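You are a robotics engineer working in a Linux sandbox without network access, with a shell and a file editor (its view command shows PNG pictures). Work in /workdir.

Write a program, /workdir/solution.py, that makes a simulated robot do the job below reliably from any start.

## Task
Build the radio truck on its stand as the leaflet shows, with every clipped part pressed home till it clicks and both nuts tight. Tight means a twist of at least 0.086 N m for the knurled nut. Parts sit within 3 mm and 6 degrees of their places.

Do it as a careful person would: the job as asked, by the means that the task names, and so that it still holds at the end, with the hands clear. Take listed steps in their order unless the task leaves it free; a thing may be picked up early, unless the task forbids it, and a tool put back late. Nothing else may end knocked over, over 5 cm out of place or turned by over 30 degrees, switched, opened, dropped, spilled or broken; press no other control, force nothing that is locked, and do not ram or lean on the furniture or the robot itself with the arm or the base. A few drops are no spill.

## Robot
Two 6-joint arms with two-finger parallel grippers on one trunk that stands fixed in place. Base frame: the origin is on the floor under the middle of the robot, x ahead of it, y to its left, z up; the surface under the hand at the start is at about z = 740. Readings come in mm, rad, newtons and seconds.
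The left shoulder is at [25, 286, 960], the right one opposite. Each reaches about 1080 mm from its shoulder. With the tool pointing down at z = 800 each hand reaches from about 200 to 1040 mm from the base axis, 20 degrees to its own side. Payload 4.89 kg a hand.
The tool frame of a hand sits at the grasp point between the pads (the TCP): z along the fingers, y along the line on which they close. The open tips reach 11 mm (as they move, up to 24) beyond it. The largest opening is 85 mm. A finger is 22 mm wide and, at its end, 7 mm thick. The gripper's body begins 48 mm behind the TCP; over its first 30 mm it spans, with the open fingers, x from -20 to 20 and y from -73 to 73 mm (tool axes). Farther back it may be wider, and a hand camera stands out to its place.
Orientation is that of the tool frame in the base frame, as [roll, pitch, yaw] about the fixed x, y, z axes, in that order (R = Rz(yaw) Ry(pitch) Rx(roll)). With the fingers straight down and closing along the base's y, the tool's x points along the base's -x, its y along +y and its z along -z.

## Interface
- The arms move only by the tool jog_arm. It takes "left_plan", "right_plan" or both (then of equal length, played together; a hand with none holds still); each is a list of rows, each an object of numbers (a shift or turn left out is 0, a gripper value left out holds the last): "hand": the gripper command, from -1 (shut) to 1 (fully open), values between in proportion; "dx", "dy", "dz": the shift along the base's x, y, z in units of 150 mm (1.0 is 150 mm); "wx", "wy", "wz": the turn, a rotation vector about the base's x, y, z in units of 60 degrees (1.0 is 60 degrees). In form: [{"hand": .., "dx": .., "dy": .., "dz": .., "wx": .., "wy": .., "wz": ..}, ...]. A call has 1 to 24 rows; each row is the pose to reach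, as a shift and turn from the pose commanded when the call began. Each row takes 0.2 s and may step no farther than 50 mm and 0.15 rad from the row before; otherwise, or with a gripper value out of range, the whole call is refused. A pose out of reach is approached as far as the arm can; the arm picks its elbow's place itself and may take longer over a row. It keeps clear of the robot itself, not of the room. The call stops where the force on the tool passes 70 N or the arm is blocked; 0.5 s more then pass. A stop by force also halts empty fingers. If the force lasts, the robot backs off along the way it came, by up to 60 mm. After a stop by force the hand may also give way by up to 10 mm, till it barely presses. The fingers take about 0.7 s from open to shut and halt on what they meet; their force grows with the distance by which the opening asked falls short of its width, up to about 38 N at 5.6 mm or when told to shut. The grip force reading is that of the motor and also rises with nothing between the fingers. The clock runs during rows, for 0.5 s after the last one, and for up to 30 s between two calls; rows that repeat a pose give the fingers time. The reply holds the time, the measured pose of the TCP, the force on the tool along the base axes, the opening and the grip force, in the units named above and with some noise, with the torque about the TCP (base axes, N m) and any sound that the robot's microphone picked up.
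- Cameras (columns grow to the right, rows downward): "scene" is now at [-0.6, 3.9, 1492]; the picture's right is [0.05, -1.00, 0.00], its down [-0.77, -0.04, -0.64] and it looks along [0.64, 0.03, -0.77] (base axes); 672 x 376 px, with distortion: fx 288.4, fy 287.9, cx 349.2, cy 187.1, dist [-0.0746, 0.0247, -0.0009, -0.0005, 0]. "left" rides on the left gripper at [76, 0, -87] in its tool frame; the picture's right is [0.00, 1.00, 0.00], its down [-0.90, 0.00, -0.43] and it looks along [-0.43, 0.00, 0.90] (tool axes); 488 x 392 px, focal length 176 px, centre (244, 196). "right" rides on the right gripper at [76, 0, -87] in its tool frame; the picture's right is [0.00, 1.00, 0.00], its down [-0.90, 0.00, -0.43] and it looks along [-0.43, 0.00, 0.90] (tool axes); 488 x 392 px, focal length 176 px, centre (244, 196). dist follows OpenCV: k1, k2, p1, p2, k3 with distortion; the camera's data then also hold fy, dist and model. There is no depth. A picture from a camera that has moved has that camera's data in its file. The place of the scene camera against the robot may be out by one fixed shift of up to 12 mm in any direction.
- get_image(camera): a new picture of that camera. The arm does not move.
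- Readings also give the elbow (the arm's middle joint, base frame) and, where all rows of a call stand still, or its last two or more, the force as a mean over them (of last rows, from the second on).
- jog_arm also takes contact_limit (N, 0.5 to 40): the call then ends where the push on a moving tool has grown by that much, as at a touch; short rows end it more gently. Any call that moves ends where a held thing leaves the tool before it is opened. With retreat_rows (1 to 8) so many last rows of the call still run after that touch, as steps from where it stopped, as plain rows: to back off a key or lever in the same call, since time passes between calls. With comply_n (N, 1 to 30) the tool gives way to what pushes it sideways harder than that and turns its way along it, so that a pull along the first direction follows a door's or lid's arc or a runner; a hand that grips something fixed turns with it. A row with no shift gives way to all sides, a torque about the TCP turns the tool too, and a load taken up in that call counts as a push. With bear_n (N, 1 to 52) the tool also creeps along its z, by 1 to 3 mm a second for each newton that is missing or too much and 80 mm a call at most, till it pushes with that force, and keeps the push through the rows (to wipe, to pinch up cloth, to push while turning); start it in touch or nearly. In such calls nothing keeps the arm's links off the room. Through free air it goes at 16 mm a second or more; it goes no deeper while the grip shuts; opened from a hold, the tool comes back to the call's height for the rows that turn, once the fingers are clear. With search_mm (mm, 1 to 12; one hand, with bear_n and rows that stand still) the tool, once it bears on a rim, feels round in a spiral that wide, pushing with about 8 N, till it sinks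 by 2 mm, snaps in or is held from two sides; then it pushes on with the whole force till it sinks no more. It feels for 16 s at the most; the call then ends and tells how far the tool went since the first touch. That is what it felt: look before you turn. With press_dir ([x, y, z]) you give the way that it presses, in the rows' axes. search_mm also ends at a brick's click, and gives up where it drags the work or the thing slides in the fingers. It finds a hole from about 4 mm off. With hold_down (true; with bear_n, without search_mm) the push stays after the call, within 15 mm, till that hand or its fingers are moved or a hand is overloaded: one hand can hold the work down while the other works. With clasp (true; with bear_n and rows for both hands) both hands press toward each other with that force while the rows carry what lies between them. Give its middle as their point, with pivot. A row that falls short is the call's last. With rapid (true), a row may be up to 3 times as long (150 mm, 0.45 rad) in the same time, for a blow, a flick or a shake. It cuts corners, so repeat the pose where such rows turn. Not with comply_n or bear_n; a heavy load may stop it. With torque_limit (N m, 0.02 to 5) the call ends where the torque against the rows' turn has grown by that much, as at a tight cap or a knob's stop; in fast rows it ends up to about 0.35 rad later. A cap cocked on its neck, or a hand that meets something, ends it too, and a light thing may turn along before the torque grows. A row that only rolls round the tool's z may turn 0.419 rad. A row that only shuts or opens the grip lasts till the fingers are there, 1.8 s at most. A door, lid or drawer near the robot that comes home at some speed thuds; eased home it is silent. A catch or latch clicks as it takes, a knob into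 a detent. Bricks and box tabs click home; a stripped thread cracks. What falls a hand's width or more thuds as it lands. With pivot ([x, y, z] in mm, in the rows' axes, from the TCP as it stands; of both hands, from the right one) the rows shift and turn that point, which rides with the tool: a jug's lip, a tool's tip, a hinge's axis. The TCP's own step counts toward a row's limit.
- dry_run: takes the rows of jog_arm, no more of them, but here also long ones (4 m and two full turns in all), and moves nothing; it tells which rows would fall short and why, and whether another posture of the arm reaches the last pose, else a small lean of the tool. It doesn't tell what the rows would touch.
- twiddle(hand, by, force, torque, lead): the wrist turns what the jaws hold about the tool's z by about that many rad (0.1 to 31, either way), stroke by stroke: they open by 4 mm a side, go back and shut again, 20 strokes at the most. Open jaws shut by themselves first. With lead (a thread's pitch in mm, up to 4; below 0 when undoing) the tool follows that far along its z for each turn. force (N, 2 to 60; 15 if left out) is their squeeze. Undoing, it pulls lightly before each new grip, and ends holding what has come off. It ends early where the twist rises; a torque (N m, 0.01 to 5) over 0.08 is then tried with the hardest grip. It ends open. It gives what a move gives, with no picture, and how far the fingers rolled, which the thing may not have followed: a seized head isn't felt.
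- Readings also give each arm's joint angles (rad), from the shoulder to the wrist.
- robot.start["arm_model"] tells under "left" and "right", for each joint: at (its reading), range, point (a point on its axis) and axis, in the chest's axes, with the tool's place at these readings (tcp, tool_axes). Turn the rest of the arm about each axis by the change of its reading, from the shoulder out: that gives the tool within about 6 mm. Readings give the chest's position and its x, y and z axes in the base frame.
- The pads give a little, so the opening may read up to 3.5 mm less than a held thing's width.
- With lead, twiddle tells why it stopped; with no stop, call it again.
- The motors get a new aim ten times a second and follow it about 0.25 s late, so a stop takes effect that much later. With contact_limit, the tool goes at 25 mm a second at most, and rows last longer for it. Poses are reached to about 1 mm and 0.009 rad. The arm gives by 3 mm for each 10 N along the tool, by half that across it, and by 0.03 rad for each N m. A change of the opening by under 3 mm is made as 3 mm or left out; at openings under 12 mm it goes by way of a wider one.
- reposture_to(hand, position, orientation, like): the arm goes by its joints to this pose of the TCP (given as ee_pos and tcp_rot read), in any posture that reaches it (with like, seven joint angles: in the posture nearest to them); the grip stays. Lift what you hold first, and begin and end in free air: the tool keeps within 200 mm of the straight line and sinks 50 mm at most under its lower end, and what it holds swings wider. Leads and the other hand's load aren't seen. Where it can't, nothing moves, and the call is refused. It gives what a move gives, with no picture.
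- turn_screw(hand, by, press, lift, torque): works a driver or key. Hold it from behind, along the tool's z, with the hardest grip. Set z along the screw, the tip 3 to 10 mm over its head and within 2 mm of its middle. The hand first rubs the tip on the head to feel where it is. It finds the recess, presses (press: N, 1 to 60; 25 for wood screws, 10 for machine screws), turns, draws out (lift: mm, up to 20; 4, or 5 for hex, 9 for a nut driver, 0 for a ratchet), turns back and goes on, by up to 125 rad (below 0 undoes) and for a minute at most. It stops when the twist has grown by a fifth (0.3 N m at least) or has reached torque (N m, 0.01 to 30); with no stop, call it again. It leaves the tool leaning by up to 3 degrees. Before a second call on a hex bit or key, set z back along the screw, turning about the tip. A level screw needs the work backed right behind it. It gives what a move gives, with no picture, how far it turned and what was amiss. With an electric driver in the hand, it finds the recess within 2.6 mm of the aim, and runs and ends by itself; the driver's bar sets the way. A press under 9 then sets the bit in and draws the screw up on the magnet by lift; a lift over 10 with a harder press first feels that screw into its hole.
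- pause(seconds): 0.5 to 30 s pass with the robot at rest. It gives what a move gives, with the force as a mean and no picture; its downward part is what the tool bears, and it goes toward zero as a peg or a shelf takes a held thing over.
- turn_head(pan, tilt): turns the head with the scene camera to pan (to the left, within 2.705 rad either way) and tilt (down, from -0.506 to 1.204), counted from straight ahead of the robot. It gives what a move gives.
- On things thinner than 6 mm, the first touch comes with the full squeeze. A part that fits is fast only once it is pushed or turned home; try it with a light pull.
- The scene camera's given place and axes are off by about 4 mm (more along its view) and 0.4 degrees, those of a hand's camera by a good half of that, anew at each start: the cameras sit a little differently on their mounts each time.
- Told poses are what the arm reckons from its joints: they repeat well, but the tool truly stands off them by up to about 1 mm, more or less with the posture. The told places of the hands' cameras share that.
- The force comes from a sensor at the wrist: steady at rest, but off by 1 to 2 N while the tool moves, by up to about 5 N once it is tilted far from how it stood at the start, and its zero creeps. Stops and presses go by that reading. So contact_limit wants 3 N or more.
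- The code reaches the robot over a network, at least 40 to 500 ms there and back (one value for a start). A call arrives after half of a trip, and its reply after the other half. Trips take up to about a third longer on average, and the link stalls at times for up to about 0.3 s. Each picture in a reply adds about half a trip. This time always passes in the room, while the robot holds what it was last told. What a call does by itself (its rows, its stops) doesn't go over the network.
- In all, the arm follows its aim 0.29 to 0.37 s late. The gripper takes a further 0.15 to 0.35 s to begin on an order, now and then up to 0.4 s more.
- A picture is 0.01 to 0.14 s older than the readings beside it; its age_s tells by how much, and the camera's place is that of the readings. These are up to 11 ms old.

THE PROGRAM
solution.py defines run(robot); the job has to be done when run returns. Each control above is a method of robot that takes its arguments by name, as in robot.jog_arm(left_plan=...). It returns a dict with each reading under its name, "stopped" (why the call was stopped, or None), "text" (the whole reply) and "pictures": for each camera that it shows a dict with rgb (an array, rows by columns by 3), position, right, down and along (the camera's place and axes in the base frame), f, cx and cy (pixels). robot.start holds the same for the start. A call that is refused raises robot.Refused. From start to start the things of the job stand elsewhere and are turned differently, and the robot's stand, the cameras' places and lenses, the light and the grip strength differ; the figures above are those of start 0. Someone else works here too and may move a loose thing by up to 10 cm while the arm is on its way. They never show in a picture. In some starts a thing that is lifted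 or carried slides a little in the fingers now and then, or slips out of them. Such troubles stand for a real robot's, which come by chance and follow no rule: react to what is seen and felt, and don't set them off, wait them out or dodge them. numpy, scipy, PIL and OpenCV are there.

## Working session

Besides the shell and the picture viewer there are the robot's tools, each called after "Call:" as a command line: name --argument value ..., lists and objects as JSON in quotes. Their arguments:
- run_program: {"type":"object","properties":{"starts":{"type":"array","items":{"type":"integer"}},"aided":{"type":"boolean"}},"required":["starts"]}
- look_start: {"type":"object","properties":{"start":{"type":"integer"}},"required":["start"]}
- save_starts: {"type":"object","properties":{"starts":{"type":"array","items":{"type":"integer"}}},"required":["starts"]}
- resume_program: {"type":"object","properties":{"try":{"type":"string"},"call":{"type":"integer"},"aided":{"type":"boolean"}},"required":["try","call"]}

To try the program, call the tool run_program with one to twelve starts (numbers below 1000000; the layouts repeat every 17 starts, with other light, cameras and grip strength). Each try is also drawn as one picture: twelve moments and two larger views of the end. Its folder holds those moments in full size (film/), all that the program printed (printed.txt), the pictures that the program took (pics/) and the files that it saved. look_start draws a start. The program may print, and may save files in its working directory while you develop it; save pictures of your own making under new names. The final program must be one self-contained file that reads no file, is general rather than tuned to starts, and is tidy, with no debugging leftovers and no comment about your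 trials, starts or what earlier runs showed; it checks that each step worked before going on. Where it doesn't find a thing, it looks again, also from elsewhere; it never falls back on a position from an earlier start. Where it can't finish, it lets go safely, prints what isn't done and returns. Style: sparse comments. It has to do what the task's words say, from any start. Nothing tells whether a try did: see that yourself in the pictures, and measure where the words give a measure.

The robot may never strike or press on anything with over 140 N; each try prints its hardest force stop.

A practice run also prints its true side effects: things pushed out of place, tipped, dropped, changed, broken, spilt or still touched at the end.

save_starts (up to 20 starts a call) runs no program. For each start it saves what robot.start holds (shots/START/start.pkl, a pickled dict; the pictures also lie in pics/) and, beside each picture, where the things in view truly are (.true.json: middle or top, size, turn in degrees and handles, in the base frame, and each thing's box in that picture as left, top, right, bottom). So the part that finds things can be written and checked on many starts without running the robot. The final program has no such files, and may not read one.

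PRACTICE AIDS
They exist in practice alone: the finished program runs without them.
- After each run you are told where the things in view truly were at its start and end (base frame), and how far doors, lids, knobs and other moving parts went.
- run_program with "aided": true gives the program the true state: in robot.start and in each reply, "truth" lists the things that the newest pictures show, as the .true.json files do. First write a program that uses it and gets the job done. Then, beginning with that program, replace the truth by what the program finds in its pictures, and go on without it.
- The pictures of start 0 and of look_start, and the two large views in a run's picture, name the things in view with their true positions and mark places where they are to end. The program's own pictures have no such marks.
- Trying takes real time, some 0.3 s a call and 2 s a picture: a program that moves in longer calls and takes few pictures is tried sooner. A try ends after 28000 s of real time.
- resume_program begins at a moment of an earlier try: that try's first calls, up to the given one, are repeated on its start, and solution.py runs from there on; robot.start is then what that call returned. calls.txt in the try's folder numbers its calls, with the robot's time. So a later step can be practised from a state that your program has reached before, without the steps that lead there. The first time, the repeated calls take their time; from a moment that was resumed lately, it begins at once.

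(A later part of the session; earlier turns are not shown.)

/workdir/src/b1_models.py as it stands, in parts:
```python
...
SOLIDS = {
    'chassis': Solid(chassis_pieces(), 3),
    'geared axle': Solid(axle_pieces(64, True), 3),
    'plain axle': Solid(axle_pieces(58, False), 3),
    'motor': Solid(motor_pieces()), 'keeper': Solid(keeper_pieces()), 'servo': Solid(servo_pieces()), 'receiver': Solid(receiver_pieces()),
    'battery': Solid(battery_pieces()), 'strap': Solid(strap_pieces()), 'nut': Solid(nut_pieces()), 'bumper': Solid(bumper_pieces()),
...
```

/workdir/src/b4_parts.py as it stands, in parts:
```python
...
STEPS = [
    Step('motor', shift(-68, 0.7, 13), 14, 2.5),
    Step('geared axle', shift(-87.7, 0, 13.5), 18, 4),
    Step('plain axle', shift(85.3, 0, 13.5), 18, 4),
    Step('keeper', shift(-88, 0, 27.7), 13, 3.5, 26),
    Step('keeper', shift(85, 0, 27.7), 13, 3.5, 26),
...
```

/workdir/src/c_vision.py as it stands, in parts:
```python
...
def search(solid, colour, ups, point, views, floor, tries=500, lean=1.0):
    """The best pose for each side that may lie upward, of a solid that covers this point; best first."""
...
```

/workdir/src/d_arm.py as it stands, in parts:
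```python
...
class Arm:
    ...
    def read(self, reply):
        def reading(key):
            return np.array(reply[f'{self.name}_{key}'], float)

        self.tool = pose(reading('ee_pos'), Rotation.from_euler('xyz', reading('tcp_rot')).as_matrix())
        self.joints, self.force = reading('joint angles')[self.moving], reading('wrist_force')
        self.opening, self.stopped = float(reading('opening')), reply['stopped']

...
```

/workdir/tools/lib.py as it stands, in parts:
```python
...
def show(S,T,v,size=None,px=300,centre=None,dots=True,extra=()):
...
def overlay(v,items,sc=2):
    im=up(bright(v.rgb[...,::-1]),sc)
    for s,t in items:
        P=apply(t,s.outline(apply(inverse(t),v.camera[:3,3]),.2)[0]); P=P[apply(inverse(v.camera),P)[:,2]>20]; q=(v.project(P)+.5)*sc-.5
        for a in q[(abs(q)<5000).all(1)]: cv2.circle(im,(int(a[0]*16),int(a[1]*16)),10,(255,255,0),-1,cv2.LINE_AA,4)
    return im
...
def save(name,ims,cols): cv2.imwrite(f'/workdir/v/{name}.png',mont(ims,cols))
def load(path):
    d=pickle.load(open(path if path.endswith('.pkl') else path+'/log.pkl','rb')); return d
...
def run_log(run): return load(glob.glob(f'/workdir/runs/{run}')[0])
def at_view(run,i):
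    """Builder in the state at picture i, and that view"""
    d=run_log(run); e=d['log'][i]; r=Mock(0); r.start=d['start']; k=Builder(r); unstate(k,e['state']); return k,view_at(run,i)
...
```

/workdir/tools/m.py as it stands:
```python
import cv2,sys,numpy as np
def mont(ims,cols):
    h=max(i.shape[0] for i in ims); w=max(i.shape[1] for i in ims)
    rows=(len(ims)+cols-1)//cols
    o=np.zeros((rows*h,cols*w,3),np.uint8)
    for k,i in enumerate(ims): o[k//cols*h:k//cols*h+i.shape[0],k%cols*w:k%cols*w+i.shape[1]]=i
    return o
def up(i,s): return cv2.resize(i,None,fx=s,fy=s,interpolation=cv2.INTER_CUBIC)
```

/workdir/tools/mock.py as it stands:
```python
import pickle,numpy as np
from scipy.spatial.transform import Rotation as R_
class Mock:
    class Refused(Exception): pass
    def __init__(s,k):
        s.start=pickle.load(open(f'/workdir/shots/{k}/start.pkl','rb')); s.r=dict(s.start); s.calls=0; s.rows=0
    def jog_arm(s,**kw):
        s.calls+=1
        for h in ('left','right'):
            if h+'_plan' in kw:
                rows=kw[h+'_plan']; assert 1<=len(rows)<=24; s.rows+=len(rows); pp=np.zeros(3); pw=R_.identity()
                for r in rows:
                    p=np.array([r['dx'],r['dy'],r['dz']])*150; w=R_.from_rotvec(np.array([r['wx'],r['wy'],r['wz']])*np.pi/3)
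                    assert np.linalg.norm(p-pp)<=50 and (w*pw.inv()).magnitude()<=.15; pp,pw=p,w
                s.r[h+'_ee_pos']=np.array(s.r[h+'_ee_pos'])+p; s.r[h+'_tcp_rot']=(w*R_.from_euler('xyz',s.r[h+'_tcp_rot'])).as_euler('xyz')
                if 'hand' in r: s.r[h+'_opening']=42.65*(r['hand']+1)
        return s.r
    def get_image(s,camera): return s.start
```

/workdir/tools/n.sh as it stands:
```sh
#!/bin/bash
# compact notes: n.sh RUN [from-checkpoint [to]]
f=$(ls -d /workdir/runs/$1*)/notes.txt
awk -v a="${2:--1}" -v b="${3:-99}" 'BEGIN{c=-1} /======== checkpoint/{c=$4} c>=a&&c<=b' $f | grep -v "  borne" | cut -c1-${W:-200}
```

View /workdir/v/a.png

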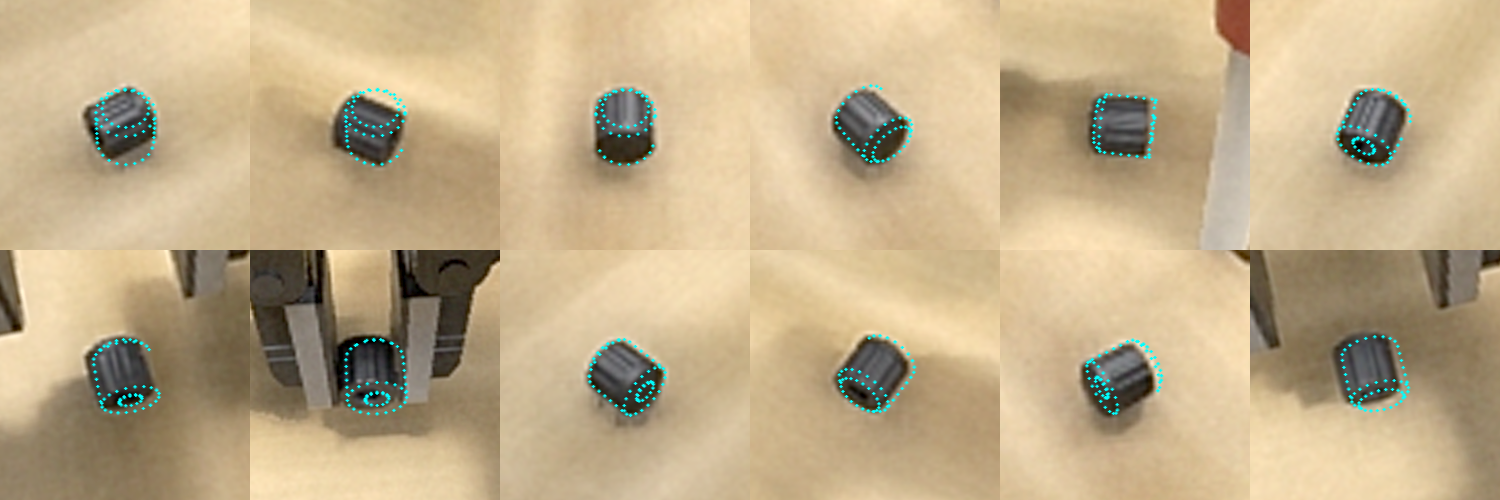

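```bash
cd /workdir; cat > /tmp/a.py <<'E'
exec(open('/workdir/tools/lib.py').read())
def hist(run,name):
    d=run_log(run); last=None
    for i,e in enumerate(d['log']):
        ts=[t for t in e['truth'] or [] if name in t['name']]
        for t in ts:
            key=(tuple(np.round(np.array(t['centre'])/4)),round(t.get('tilt',0)/10))
            if key not in hist.seen:
                hist.seen.add(key); print(run,i,e['call'],t['name'],t['centre'],t.get('yaw'),t.get('tilt'))
hist.seen=set()
if __name__=='__main__':
    hist(sys.argv[1],sys.argv[2])
E
cp /tmp/a.py tools/hist.py; OMP_NUM_THREADS=1 python tools/hist.py 030_start107 stopper | head -8;  python tools/hist.py 030_start102 lamp; python tools/hist.py 030_start103 lamp; for r in 103 104 106 108 111; do W=150 tools/n.sh 030_start$r 17 17 | grep -E "touch|snap"; done; python tools/hist.py 030_start109 chassis;  python tools/hist.py 030_start109 aerial
```

```text
030_start107 1 6 post stopper [811.0, -15.0, 761.0] -13.0 0
030_start107 3 11 post stopper [841.0, -44.0, 761.0] -176.0 0
030_start107 49 138 post stopper [822.0, -139.0, 788.0] -180.0 90
030_start107 50 144 post stopper [822.0, -137.0, 761.0] -180.0 90
030_start107 169 564 post stopper [822.0, -139.0, 761.0] -172.0 87
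030_start107 173 576 post stopper [820.0, -139.0, 786.0] 90.0 88
030_start107 174 582 post stopper [819.0, -136.0, 761.0] 90.0 87
030_start107 178 594 post stopper [843.0, -210.0, 786.0] -140.0 6
030_start102 56 155 lamp bar [579.0, -429.0, 746.0] 144.0 90
030_start102 187 650 lamp bar [673.0, -308.0, 786.0] -167.0 90
030_start102 189 658 lamp bar [673.0, -308.0, 760.0] -89.0 90
030_start103 34 74 lamp bar [495.0, -149.0, 756.0] 99.0 24
030_start103 132 471 lamp bar [493.0, -148.0, 756.0] 99.0 23
[651] touch [0.2 -0.4 1.6] [0.6 1.6 0.7]
[654] > jog_arm {'bear_n': 14}  | heard: snap
[658] seated 174 [0.5 0.6 -0.5 3.4 -0.6 0.6] s0.60 l111 ['snap']
[628] touch [0.2 -0.3 1.3] [0. 0.3 1.6]
[632] > jog_arm {'bear_n': 17}  | heard: snap
[636] seated 165 [0.2 1.5 -0.5 3.2 -0.3 -0.2] s0.62 l110 ['snap']
[782] touch [0.4 -0.4 1.8] [0.5 0. 1.3]
[786] > jog_arm {'bear_n': 17}  | heard: snap
[790] seated 234 [0.3 0.5 -0.2 1.1 -0.2 -0.3] s0.66 l108 ['snap']
[664] touch [-0.1 -0.1 1.9] [1.2 0.6 1.2]
[668] > jog_arm {'bear_n': 17}  | heard: snap
[672] seated 179 [0.4 -0.3 0.1 -0.9 0.3 0.1] s0.78 l82 ['snap']
[617] touch [-0. -0.5 1. ] [-1. 0.2 0.4]
[620] > jog_arm {'bear_n': 14}  | heard: snap
[624] seated 163 [0.3 0. -0.1 2.4 -0.3 -0.2] s0.68 l113 ['snap']
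030_start109 211 670 truck chassis [583.0, -9.0, 806.0] -90.0 0
030_start109 311 929 truck chassis [576.0, 20.0, 806.0] -90.0 0
030_start109 56 157 aerial tube [600.0, -265.0, 818.0] -90.0 0
030_start109 258 820 aerial tube [771.0, -214.0, 744.0] -180.0 91
```

```bash
cd /workdir; W=170 tools/n.sh 030_start102 17 17 | head -14; W=170 tools/n.sh 030_start107 | awk -F'[][]' '$2>=120 && $2<=141'; cat > /tmp/a.py <<'E'
exec(open('/workdir/tools/lib.py').read())
d=run_log('030_start102')
for i in range(185,205):
    print(i,[(t['centre'],t['yaw'],t['tilt']) for t in d['log'][i]['truth'] if 'lamp' in t['name']],end='; ')
ims=[]
for i in (193,194,195,196):
    k,v=at_view('030_start102',i); k2,_=at_view('030_start102',196)
    t=[t for t in k2.scene.loose if t.kind=='lamp bar'][0]
    ims.append(show(t.solid,t.place,v,80,350,dots=False))
for run,idx in (('030_start103',(170,171,172)),('030_start106',(230,))):
  for i in idx:
    k,v=at_view(run,i)
    t=[t for t in k.scene.loose if t.kind=='lamp bar'][0]
    ims.append(show(t.solid,t.place,v,80,350,dots=False))
save('a',ims,4)
E
OMP_NUM_THREADS=1 python /tmp/a.py
```

```text
[636] ======== checkpoint 17 lamp bar cpu 175
[642] examine lamp bar [183, 184, 185] [469.1 -3.2 -34.8] [29.9 90. 36.9] s0.74 m0.26 moved 1.5
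[642] -- lay open lamp bar right [-19.1 0. 1. ] [-0. 90. 0.] 50 2.5
[644] hover 186 [-0.1 -0.3 -0.1 -0. -0. -0. ] s0.86 l80 [0.2 0. ]
[647] gripped 50.0 50 [-0.1 0. -0.2] [-0.5 0.6 0.2]
[650] held 187 lamp bar [0.1 0. -0.1 0. -0.7 -0.1] s0.91 l84 [0.8 0. ] first 0.00
[652] put [348. 90. -20.5] [-90. 90. 0.] [0. 0. 0.1] [0.3 1. -0.4]
[660] examine lamp bar [188, 189, 190] [348.4 90.1 -20.6] [9.8 90. 100.4] s0.78 m0.56 moved 0.4
[660] -- lay open lamp bar left [-18.3 0. 11.9] [180. 52.5 180. ] 50 21.5
[664] hover 191 [-0.3 -0.2 -0. 0. -0. -0.1] s0.72 l66 [0.8 0. ]
[667] gripped 50.0 50 [-0. 0. -0.2] [-1.2 0.1 0.4]
[671] held 192 lamp bar [-0. 0. 1.6 -0.1 -0.5 0.2] s0.63 l44 [0.8 0.1] first 0.09
[673] put [239.8 -54.4 -16.2] [0. 0. 60.] [-0.7 0.3 -0.9] [-0.6 0.4 0.8]
[682] examine lamp bar [193, 194, 195] [238.5 -57.1 -21.1] [0. -0. 59.6] s0.79 m0.51 moved 5.6
[121] seated 44 [1.5 0. 0.9 -0.7 0.9 -0.3] s0.57 l272 []
[121] ======== checkpoint 2 plain axle cpu 54
[128] examine stopper [45, 46, 47] [103.2 80.3 -20.3] [90. -0.1 -92.2] s0.55 m0.47 moved 3.1
[128] -- lay open stopper left [-20.2 0. 14.3] [180. -52.5 0. ] 14 17.3
[131] hover 48 [-1.5 0.1 -0. 0. -0. 0. ] s0.65 l33 [0.4 0. ]
[134] gripped 13.7 14 [-0.3 0. -0.3] [-1.5 0.7 0.7]
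[138] held 49 stopper [0.2 -0. 0. -0. -0.9 -0. ] s0.60 l25 [0.8 0. ] first 0.00
[140] put [228. 90. -16.6] [0. 0. 0.] [0. 0.2 -0.7] [-1.9 1. 0.7]
185 [([579.0, -429.0, 746.0], 144.0, 90)]; 186 [([579.0, -429.0, 746.0], 144.0, 90)]; 187 [([673.0, -308.0, 786.0], -167.0, 90)]; 188 []; 189 [([673.0, -308.0, 760.0], -89.0, 90)]; 190 [([673.0, -308.0, 760.0], -89.0, 90)]; 191 [([673.0, -308.0, 760.0], -89.0, 90)]; 192 []; 193 []; 194 []; 195 []; 196 []; 197 []; 198 []; 199 []; 200 []; 201 []; 202 []; 203 []; 204 []; 
```

View /workdir/v/a.png

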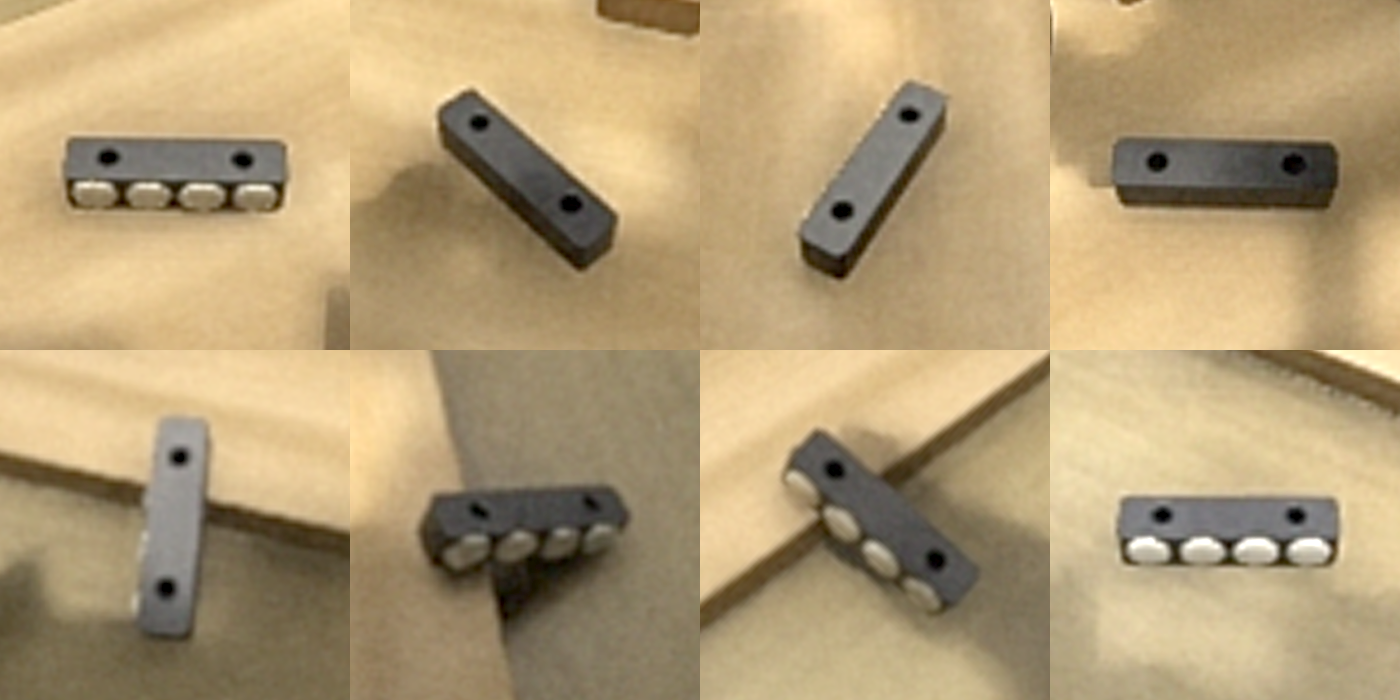

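```bash
cd /workdir; cat > /tmp/a.py <<'E'
exec(open('/workdir/tools/lib.py').read())
import json
for s in range(17):
    seen={}
    for f in glob.glob(f'shots/{s}/pics/*.true.json'):
        j=json.load(open(f)); j=j if isinstance(j,list) else j.get('things',j)
        for t in j:
            if isinstance(t,dict) and abs(t.get('tilt',0) or 0)>35: seen[(t['name'],tuple(t.get('centre',())))]=t['tilt']
    print(s,[(k[0],v) for k,v in seen.items()])
for run in sorted(glob.glob('runs/030*')):
    d=run_log(run.split('/')[1]); seen={}
    for e in d['log']:
        for t in e['truth'] or []:
            if abs(t.get('tilt',0) or 0)>35: seen.setdefault((t['name'],round(t['tilt']/45)*45),e['call'])
    print(run,seen); run_log.cache_clear()
ims=[]
for i in (183,184,185,186,188,189,190,191):
    k,v=at_view('030_start102',i); k2,_=at_view('030_start102',186 if i<187 else 191)
    t=[t for t in k2.scene.loose if t.kind=='lamp bar'][0]
    ims.append(show(t.solid,t.place,v,70,350,dots=False))
save('a',ims,4)
E
OMP_NUM_THREADS=1 python /tmp/a.py
```

```text
0 []
1 [('steering servo', 90)]
2 [('steering servo', 90), ('receiver', 90), ('bumper', 90)]
3 [('steering servo', 90)]
4 [('steering servo', 90)]
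5 [('steering servo', 90)]
6 [('axle keeper', 180), ('steering servo', 90)]
7 [('steering servo', 90), ('receiver', 90)]
8 [('geared axle', 144), ('axle keeper', 55), ('steering servo', 90)]
9 [('steering servo', 90)]
10 [('truck motor', 90), ('steering servo', 90)]
11 [('steering servo', 90)]
12 [('steering servo', 131)]
13 [('steering servo', 90)]
14 [('axle keeper', 55), ('steering servo', 69), ('post stopper', 87)]
15 [('steering servo', 90)]
16 [('axle keeper', 55), ('steering servo', 90)]
runs/030_start102 {('lamp bar', 90): 155}
runs/030_start103 {('steering servo', 90): 5}
runs/030_start104 {('steering servo', 90): 5, ('receiver', 90): 5, ('bumper', 90): 5}
runs/030_start106 {('steering servo', 90): 5, ('bumper', 90): 509}
runs/030_start107 {('steering servo', 90): 5, ('spoiler', 45): 5, ('post stopper', 90): 138}
runs/030_start108 {('axle keeper', 180): 5, ('steering servo', 90): 5, ('axle keeper', 135): 250, ('axle keeper', 45): 269}
runs/030_start109 {('steering servo', 90): 5, ('receiver', 90): 5, ('spoiler', 45): 9, ('aerial tube', 90): 820}
runs/030_start110 {('geared axle', 135): 5, ('axle keeper', 45): 5, ('steering servo', 90): 5}
runs/030_start111 {('steering servo', 90): 5}
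runs/030_start112 {('truck motor', 90): 5, ('steering servo', 90): 5, ('truck motor', 180): 152}
```

View /workdir/v/a.png

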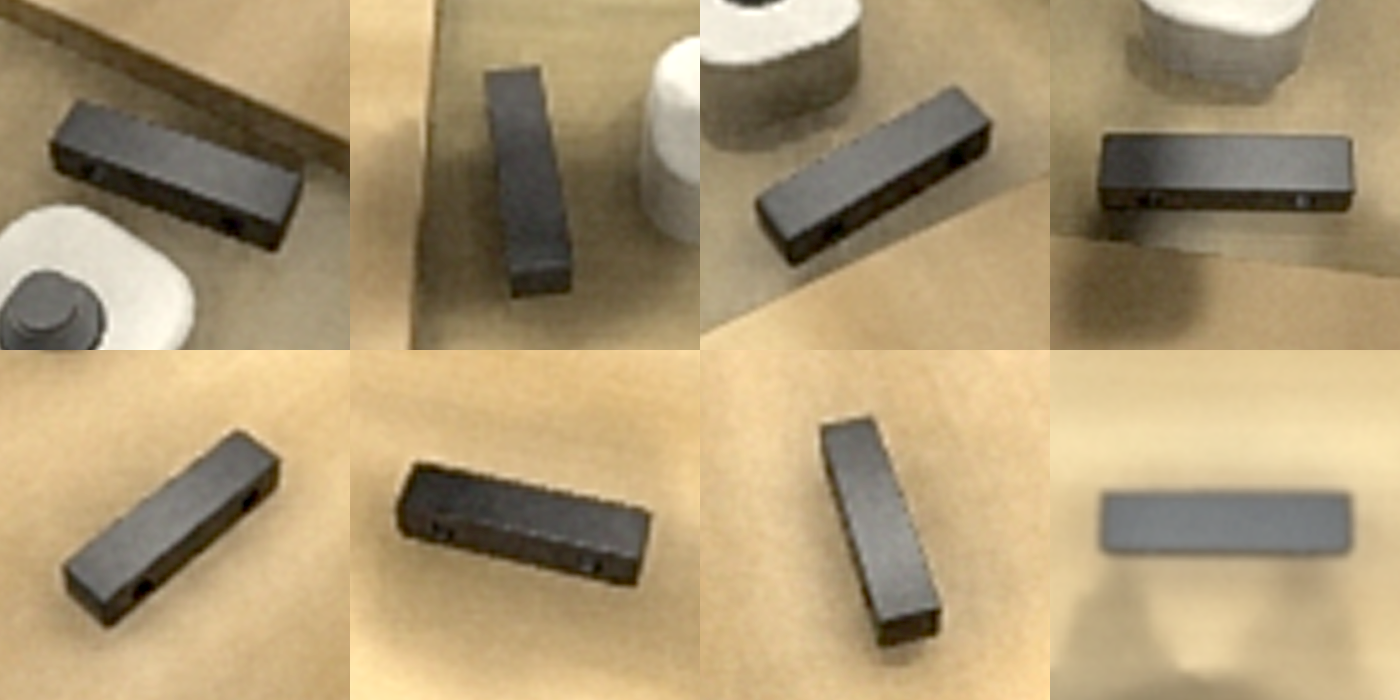

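```bash
cd /workdir; cat > /tmp/a.py <<'E'
exec(open('/workdir/tools/lib.py').read())
ims=[]
for run,idx in (('030_start102',(197,198,203,204)),('030_start103',(173,174,179,180))):
  for i in idx:
    k,v=at_view(run,i)
    ims.append(show(SOLIDS['lamp bar'],k.scene.truck@STEPS[17].seat,v,130,350,dots=False))
save('a',ims,4)
E
OMP_NUM_THREADS=1 python /tmp/a.py; cat runs/030_start102/printed.txt | head -c 3000; ls runs/030_start102/film
```

```text
00_0s.png
01_50s.png
02_110s.png
03_183s.png
04_259s.png
05_419s.png
06_595s.png
07_914s.png
08_1118s.png
09_1399s.png
10_1729s.png
11_1962s.png
```

View /workdir/v/a.png

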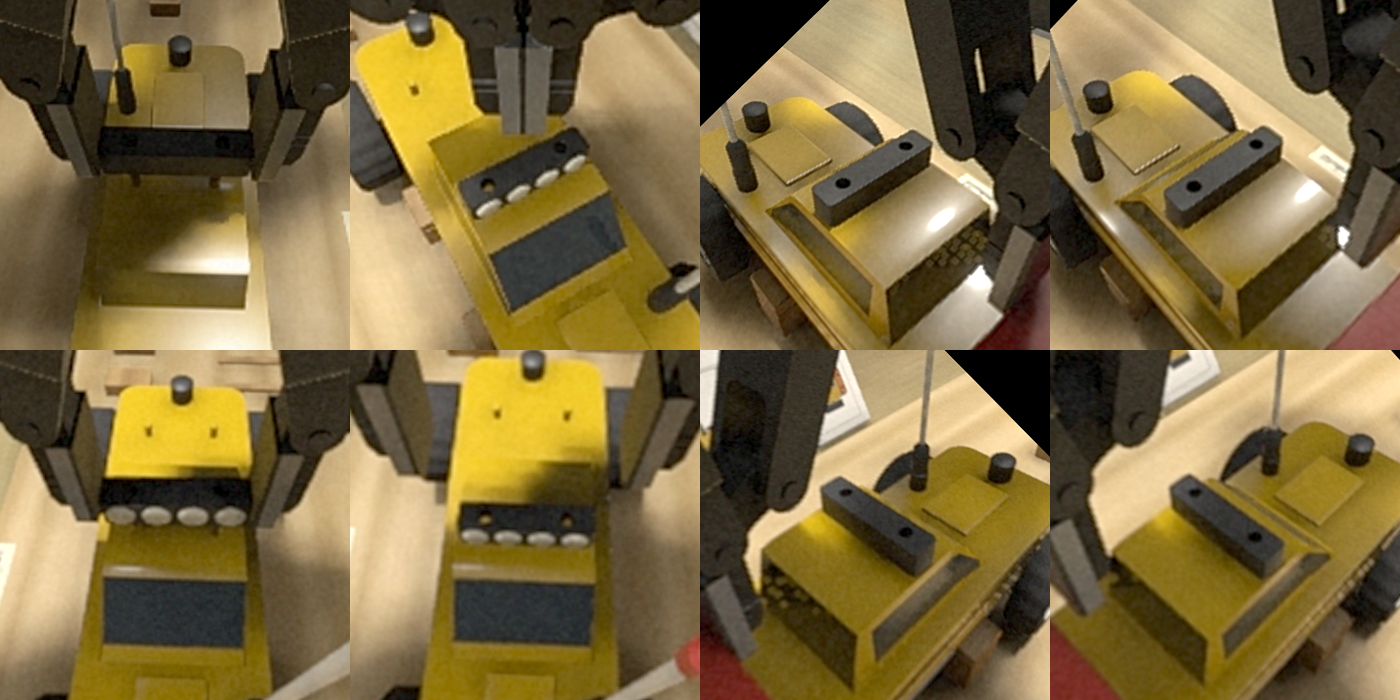

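```bash
cd /workdir; n(){ W=170 tools/n.sh $1 | awk -F'[][]' -v a=$2 -v b=$3 '$2>=a && $2<=b'; echo; }; n 030_start109 222 290; n 030_start109 795 830; n 030_start102 170 200;  n 030_start106 580 600; cat > /tmp/a.py <<'E'
exec(open('/workdir/tools/lib.py').read())
d=run_log('030_start109'); last={}
for i,e in enumerate(d['log'][:420]):
    for t in e['truth'] or []:
        if t['name'] in('truck chassis','truck body','receiver','aerial tube') or 'stand' in t['name']:
            c=np.array(t['centre'])
            if t['name'] not in last or np.linalg.norm(c-last[t['name']])>2.5: print(i,e['call'],t['name'],c,t['yaw'],t['tilt']); last[t['name']]=c
E
python /tmp/a.py
```

```text
[226] examine receiver [72, 73, 74] [-308.9 194.7 -33. ] [90. -0. -155.2] s0.65 m0.84 moved 0.9
[226] -- lay open receiver left [0. 23. 2.5] [90. 90. 0.] 26 4.5
[228] hover 75 [0.2 -0.1 -0.1 0. -0. -0.2] s0.63 l44 [0.9 0. ]
[231] gripped 26.1 26 [0.2 0. 0.4] [-0.3 0.5 1. ]
[234] held 76 receiver [-3.6 0. 5.1 0.1 2.7 -0.1] s0.71 l33 [0.7 0. ] SLID 0.20
[236] put [-336. -42.1 -19. ] [90. 0. 180.] [0.3 -0.3 -0.4] [-0.9 1.1 0.7]
[244] examine receiver [77, 78, 79] [-336.3 -44.8 -19.1] [90. -0. 178.6] s0.55 m0.88 moved 2.7
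[244] -- lay open receiver left [0. 19.9 18.4] [180. 52.5 90. ] 26 11.4
[246] hover 80 [0.1 -0.4 -0. -0. -0.1 -0.3] s0.62 l59 [0.9 0. ]
[249] gripped 26.1 26 [-0.6 -0. -0.5] [1.8 -1.2 0.7]
[252] held 81 receiver [-3.6 -0. 8.5 0.1 11.4 -0.2] s0.95 l27 [0.7 0.1] SLID 0.24
[253] off aim [2.9 0.1 1.5 0.1 2.5 -0.1] [0.5 3.3 -0.2]
[254] off aim [2.8 -0. 1.6 0.1 2.5 -0. ] [0.3 3.1 0.1]
[254] settled [-2.9 -0.1 -1.5 -0.1 -2.5 0.1] [2.8 -0. 1.6 0.1 2.5 -0. ]
[255] put [-336. -42. -19.] [0. 0. 180.] [4.5 -0.6 12.3] [0.3 3.6 0.8]
[256] off aim [4.5 -0.5 12.8 0.1 2.5 -0. ] [0.6 3.7 0.8]
[257] off aim [4.4 -1.1 12.9 0.1 2.5 -0.1] [0.1 2.8 -0.1]
[263] examine receiver [82, 83, 84] [-335.4 -47.5 -19.1] [-0. -0. 177.3] s0.76 m0.87 moved 5.5
[263] -- mount receiver left [0. 0. 27.8] [180. 0. 180.] 16 5.8
[265] hover 85 [-0.1 0.3 -0. 0. -0. 0.2] s0.88 l92 [0.9 0. ]
[268] gripped 16.0 16 [-0.1 0. -0.1] [-0.3 -0.3 0. ]
[269] > jog_arm {} stopped in row 2 (left hand): the held thing left the tool | 
[269] !! TROUBLE the receiver has slipped out of the fingers

[799] examine aerial [253, 254, 255] [255.4 17.3 -26.9] [0. -0. -1.7] s0.77 m-0.38 moved 5.7
[799] -- mount aerial right [-5.6 0. 43.7] [180. -15. 0.] 8.2 5.7
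[801] hover 256 [0.1 0. 0. 0. 0. -0. ] s0.77 l38 [0.3 0. ]
[804] gripped 9.0 8.2 [0.3 -0. 0.5] [0.2 -0.3 0.3]
[806] off aim [3.4 -4.6 1.2 -2. -0.9 0.6] [6.7 -16.4 1.3]
[807] off aim [-0. -0.9 26.5 -0.1 0.2 -0. ] [-0.1 0.8 0.9]
[809] holding [-62.8 -28.2 94. ] [-159.5 0.1 -90.6] [-1.4 2.1 7.8]
[810] held 257 aerial [3.5 -0. 7.9 -0.8 -0.4 -0.2] s0.60 l38 [-0.4 0. ] SLID 0.16
[810] truck [-1.1 1.7 -0. 0. -0. 0.1] s0.15 l592
[811] off aim [4.1 -11.2 0. -4.7 -1.2 1.6] [2.4 -20.5 -1.5]
[812] settled [-4.1 11.2 -0. 4.7 1.2 -1.6] [1.3 -1.5 0.2 -1.3 -0.5 0.6]
[813] touch [3.1 -5. 13.8] [5.4 -15.6 -1.3]
[814] borne [2.9 -4.9 10.4] [4.4 -16.3 5.3]
[815] > jog_arm {'bear_n': 8, 'search_mm': 3}  | the right tool went since the first touch: [4.5, -7.5, -0.6]
[815] !! TROUBLE the aerial has slipped out of the fingers
[817] off aim [-0.9 -1. -3.3 0.5 -0.4 -0.2] [-0.1 -0.5 -0.6]

[174] examine plain axle [59, 60, 61] [-437. -37.5 -3.6] [8.2 0. -106.7] s0.51 m0.70 moved 1.2
[174] -- mount plain axle left [0. -48.6 40.4] [180. 0. 180.] 18.7 2.1
[176] hover 62 [0. 0.5 0.1 -0. 0. -0.4] s0.49 l273 [0.8 0. ]
[179] gripped 18.0 18.7 [0. 0. -0.] [-0.6 0.5 1. ]
[181] > jog_arm {} stopped in row 8 (left hand): the held thing left the tool | heard: thud
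[181] !! TROUBLE the plain axle has slipped out of the fingers

[585] examine body [174, 175, 176] [351.8 110.5 -2.6] [0. -0. -0.7] s0.66 m0.45 moved 1.5
[585] -- mount body right [0. 0. 26.] [180. 0. 0.] 56 1.4
[588] hover 177 [0.1 0.3 -0.1 -0.4 -0.1 0. ] s0.55 l413 [0.7 0. ]
[591] gripped 56.0 56 [-0.2 0. 0.3] [0.9 -0.3 0.7]
[593] > jog_arm {} stopped in row 6 (right hand): the held thing left the tool | 
[593] !! TROUBLE the body has slipped out of the fingers

0 5 truck body [ 784. -348.  782.] 170.0 5
0 5 receiver [778. 299. 748.] 114.0 90
56 157 aerial tube [ 600. -265.  818.] -90.0 0
76 234 receiver [541. 327. 787.] 90.0 91
77 240 receiver [539. 327. 762.] 89.0 90
81 252 receiver [541. 326. 787.] 90.0 0
82 259 receiver [536. 326. 762.] 88.0 0
120 347 receiver [599. -65. 805.] -90.0 0
121 366 receiver [598. -65. 789.] -89.0 0
173 583 truck body [582.  -9. 870.] -89.0 0
174 591 truck body [582.  -9. 831.] -90.0 0
211 670 truck chassis [583.  -9. 806.] -90.0 0
257 810 truck body [576.  14. 831.] -90.0 0
257 810 receiver [591. -41. 789.] -90.0 0
258 820 truck body [576.  21. 831.] -90.0 0
258 820 receiver [590. -35. 789.] -90.0 0
258 820 aerial tube [ 771. -214.  744.] -180.0 91
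311 929 truck chassis [576.  20. 806.] -90.0 0
```

```bash
cd /workdir; cat /tmp/held.py; OMP_NUM_THREADS=1 python /tmp/held.py 030 2>&1 | cut -c1-150 | head -60; cat > /tmp/a.py <<'E'
exec(open('/workdir/tools/lib.py').read())
ims=[]
for i in (256,257):
    k,v=at_view('030_start109',i)
    a=k.arms[1]
    ims.append(overlay(v,[(a.load.thing.solid,v.tool@a.load.held)] if a.load else [],2)[100:700,150:850])
save('a',ims,2)
E
OMP_NUM_THREADS=1 python /tmp/a.py
```

```text
exec(open('/workdir/tools/lib.py').read())
NAMES={'battery pack':'battery','battery strap':'strap','truck body':'body','truck motor':'motor','axle keeper':'keeper','steering servo':'servo','knurled nut':'nut','post stopper':'stopper','aerial tube':'aerial'}
for run in sorted(os.path.basename(p) for a in sys.argv[1:] for p in glob.glob(f'/workdir/runs/{a}*')):
    d=run_log(run); out=[]
    for i,e in enumerate(d['log']):
        l=e['state'] and e['state']['loads'][e['hand']=='right']
        if l and e['truth']:
            kind=l[0][0]; mid=apply(e['tool']@l[1],SOLIDS[kind].middle)
            tr=[t for t in e['truth'] if NAMES.get(t['name'],t['name'])==kind]
            if tr:
                t=min(tr,key=lambda t:np.linalg.norm(mid-t['centre'])); dd=(np.array(t['centre'])-mid)@e['tool'][:3,:3]
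                out.append(f"{i}:{kind}{np.round(dd,1).tolist()}t{t.get('tilt',0)}")
    print(run,' '.join(out))
030_start102 36:motor[0.9, 0.1, 2.5]t1 42:keeper[1.1, 0.3, -0.6]t0 47:geared axle[0.4, 0.7, -0.3]t0 53:nut[0.0, 0.0, 0.4]t0 58:stopper[-0.2, 0.1, 0.1]
030_start103 36:motor[-0.1, -0.2, 0.3]t1 42:receiver[0.2, 0.4, 0.0]t1 47:stopper[0.2, -0.2, 0.4]t1 52:stopper[0.4, -0.4, -0.2]t0 57:geared axle[0.6, 0
030_start104 36:motor[-1.4, -0.4, 0.1]t1 42:strap[-0.3, 0.3, -0.3]t1 47:geared axle[-0.1, 0.2, 0.3]t0 53:plain axle[-0.9, 0.1, 1.3]t0 59:keeper[0.6, 0
030_start106 32:motor[0.5, 0.7, 0.6]t32 38:receiver[0.1, -0.6, 0.8]t0 43:strap[-0.3, -0.4, 1.5]t1 48:stopper[0.8, -0.7, 1.1]t0 53:geared axle[0.1, -0.
030_start107 32:motor[1.0, 0.7, 0.3]t1 38:nut[-0.5, 0.2, 0.2]t1 43:geared axle[0.5, 1.3, 0.8]t0 49:stopper[-1.3, -1.1, 0.7]t90 54:plain axle[0.2, 1.0,
030_start108 36:motor[0.9, 0.3, 0.8]t1 42:servo[-0.2, -0.1, -0.9]t1 47:stopper[0.7, -0.2, 0.8]t0 52:geared axle[-0.0, 0.4, 1.6]t0 58:strap[0.2, 0.5, -
030_start109 36:motor[0.1, 0.1, 0.3]t15 42:strap[0.5, 0.4, -0.3]t0 47:geared axle[-0.9, 0.8, 0.6]t0 53:bumper[0.5, -0.3, -0.7]t1 58:plain axle[-0.8, 0
030_start110 102:motor[3.0, -0.5, 2.8]t1 108:strap[3.1, 0.4, 3.1]t0
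030_start111 35:motor[-0.2, 0.6, 0.1]t1 41:bumper[0.2, 0.4, -0.6]t0 46:geared axle[-0.3, 0.9, 0.3]t0 57:plain axle[-0.3, 1.0, 1.4]t0 63:keeper[-0.5, -
030_start112 69:motor[0.0, 0.2, 0.5]t175 74:motor[-0.2, -0.0, -0.3]t170 80:strap[0.3, -0.3, -0.1]t0 85:geared axle[-0.4, 0.8, 0.6]t0 91:plain axle[-0.
```

View /workdir/v/a.png

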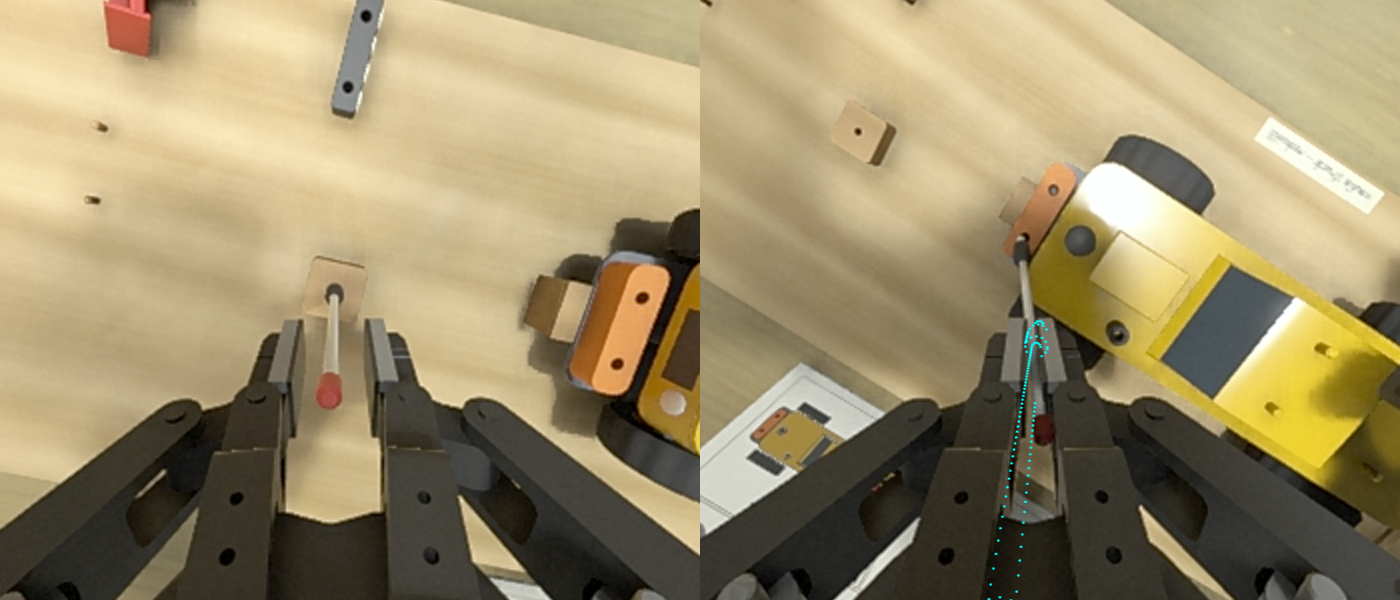

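```bash
cd /workdir; OMP_NUM_THREADS=1 python /tmp/held.py 030 028 2>&1 | python -c "
import sys,re,numpy as np
for line in sys.stdin:
    out=[];n=0
    for m in re.finditer(r'(\d+):([a-z ]+)\[([^\]]*)\]t(\d+)',line):
        d=np.array(eval(m[3])); n+=1
        if abs(d).max()>2: out.append(m[0])
    print(line.split()[0],n,out)
"; grep -h "calibrated" runs/030*/notes.txt | cut -c1-150; for r in 102 103 104 106 107 108 109 111 112; do grep -h "\] truck" runs/030_start$r/notes.txt | python -c "
import sys,re,numpy as np
d=[];s=[]
for l in sys.stdin:
    d.append([float(x) for x in re.search(r'truck \[([^\]]*)\]',l)[1].split()]); s.append(float(re.search(r' s([\d.]+)',l)[1]))
d=np.array(d); print($r,len(d),'rms',np.sqrt((d**2).mean(0)).round(2)[[0,1,5]],'max',abs(d).max(0)[[0,1,5]],'support',np.percentile(s,[0,25,50]).round(2))"; done
```

```text
028_start0 13 []
028_start3 21 []
030_start102 21 ['36:motor[0.9, 0.1, 2.5]t1']
030_start103 23 []
030_start104 22 []
030_start106 26 []
030_start107 36 ['163:body[0.6, 0.4, 2.1]t0', '183:stopper[2.1, 0.3, -1.7]t89', '199:stopper[2.7, -0.1, -1.3]t88', '204:stopper[3.4, 0.4, -2.4]t89', '209:stopper[5.1, 0.5, -3.1]t90', '254:stopper[3.3, 0.1, -1.9]t88']
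030_start108 25 []
030_start109 21 []
030_start110 2 ['102:motor[3.0, -0.5, 2.8]t1', '108:strap[3.1, 0.4, 3.1]t0']
030_start111 22 []
030_start112 15 []
[19] calibrated right [582.6 40.4 781.2] [-0. -0. -89.9] 0.64 [-1.5 3.5 3.5 -0. -0.1 0. ]
[50] calibrated left [583.1 40. 781.1] [-0. -0. -90.] 0.5 [0.9 -0.9 -3.8 0.1 0. 0.2]
[19] calibrated right [633. -10. 781.2] [-0. -0. -90.] 0.58 [-2.8 1.3 1.5 -0.1 0. 0.1]
[50] calibrated left [632.9 -9.8 780.9] [-0. -0. -89.9] 0.63 [0.3 1.4 2.2 0.3 0.1 0. ]
[19] calibrated right [632.9 -10. 781. ] [-0. -0. -90.] 0.51 [0.5 -2.8 -0.4 0.1 -0.2 -0.2]
[50] calibrated left [632.9 -10.1 780.9] [-0. 0. -90.1] 0.67 [-1.5 2.6 -2.4 0. 0.1 -0.1]
[19] calibrated right [732.8 90.6 781.4] [-0. 0. -90.] 0.64 [-0.5 3.1 -6. 0.1 -0.2 0.1]
[44] calibrated left [733.9 90.7 781.4] [0. -0. -90.] 0.57 [0.4 -1.4 -0.5 -0.1 -0.1 0. ]
[19] calibrated right [733.2 88.5 782.4] [0. 0. -89.9] 0.48 [3.5 0.8 2.9 -0.3 -0.6 -0.6]
[44] calibrated left [732.3 89.9 781. ] [0. 0. -90.4] 0.66 [0.3 -1. -1.4 0.4 0.1 0.1]
[19] calibrated right [582.9 90.3 781.2] [-0. 0. -90.] 0.68 [3.3 -1.6 -1. -0.1 -0. -0.1]
[50] calibrated left [582.8 89.8 781.3] [-0. 0. -90.4] 0.62 [-1.7 0.3 -3.1 0.2 0.1 -0.1]
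[19] calibrated right [583.3 -9.8 781. ] [0. 0. -89.8] 0.65 [1.3 2.4 -1.5 -0.2 0.1 0.2]
[50] calibrated left [583.2 -9.4 781.1] [0. 0. -90.] 0.62 [-0.2 1.7 4.4 -0. -0. 0. ]
[19] calibrated right [633.1 -10.2 780.9] [-0. -0. -90.] 0.67 [-2.1 -1.1 -1.7 -0.3 0.1 0.1]
[50] calibrated left [633.6 -10.8 783.7] [0. -0. -90.3] 0.41 [1. 3.9 2.5 0.6 0.1 0.4]
[19] calibrated right [683. 39.5 781. ] [-0. -0.1 -89.9] 0.63 [1.8 2.2 1.8 0.2 0.1 -0.2]
[48] calibrated left [682.7 39.7 781.2] [0. -0. -90.1] 0.65 [0.1 1.1 2.5 0. 0.3 0.1]
[19] calibrated right [582.9 90. 781. ] [-0. 0. -90.] 0.67 [1.3 1.5 2.4 0.2 0.2 0.1]
[50] calibrated left [582.8 90.3 780.9] [-0. 0. -89.9] 0.67 [0.8 1.1 2.6 0. -0.1 -0. ]
102 19 rms [0.26 0.38 0.25] max [0.6 0.9 0.9] support [0.45 0.48 0.49]
103 19 rms [0.32 0.26 0.17] max [0.6 0.5 0.3] support [0.46 0.52 0.55]
104 20 rms [0.36 0.58 0.21] max [0.8 1.5 0.5] support [0.43 0.46 0.56]
106 19 rms [0.43 0.34 0.16] max [1.2 0.9 0.5] support [0.47 0.52 0.54]
107 15 rms [0.86 0.67 0.39] max [1.8 1.8 0.9] support [0.3  0.5  0.57]
108 19 rms [0.49 0.39 0.2 ] max [1.1 0.8 0.6] support [0.52 0.54 0.56]
109 17 rms [0.45 0.51 0.28] max [1.1 1.7 0.6] support [0.15 0.51 0.53]
111 19 rms [0.45 0.33 0.15] max [0.8 0.9 0.4] support [0.46 0.52 0.56]
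112 11 rms [0.22 0.27 0.17] max [0.5 0.7 0.5] support [0.55 0.59 0.6 ]
```

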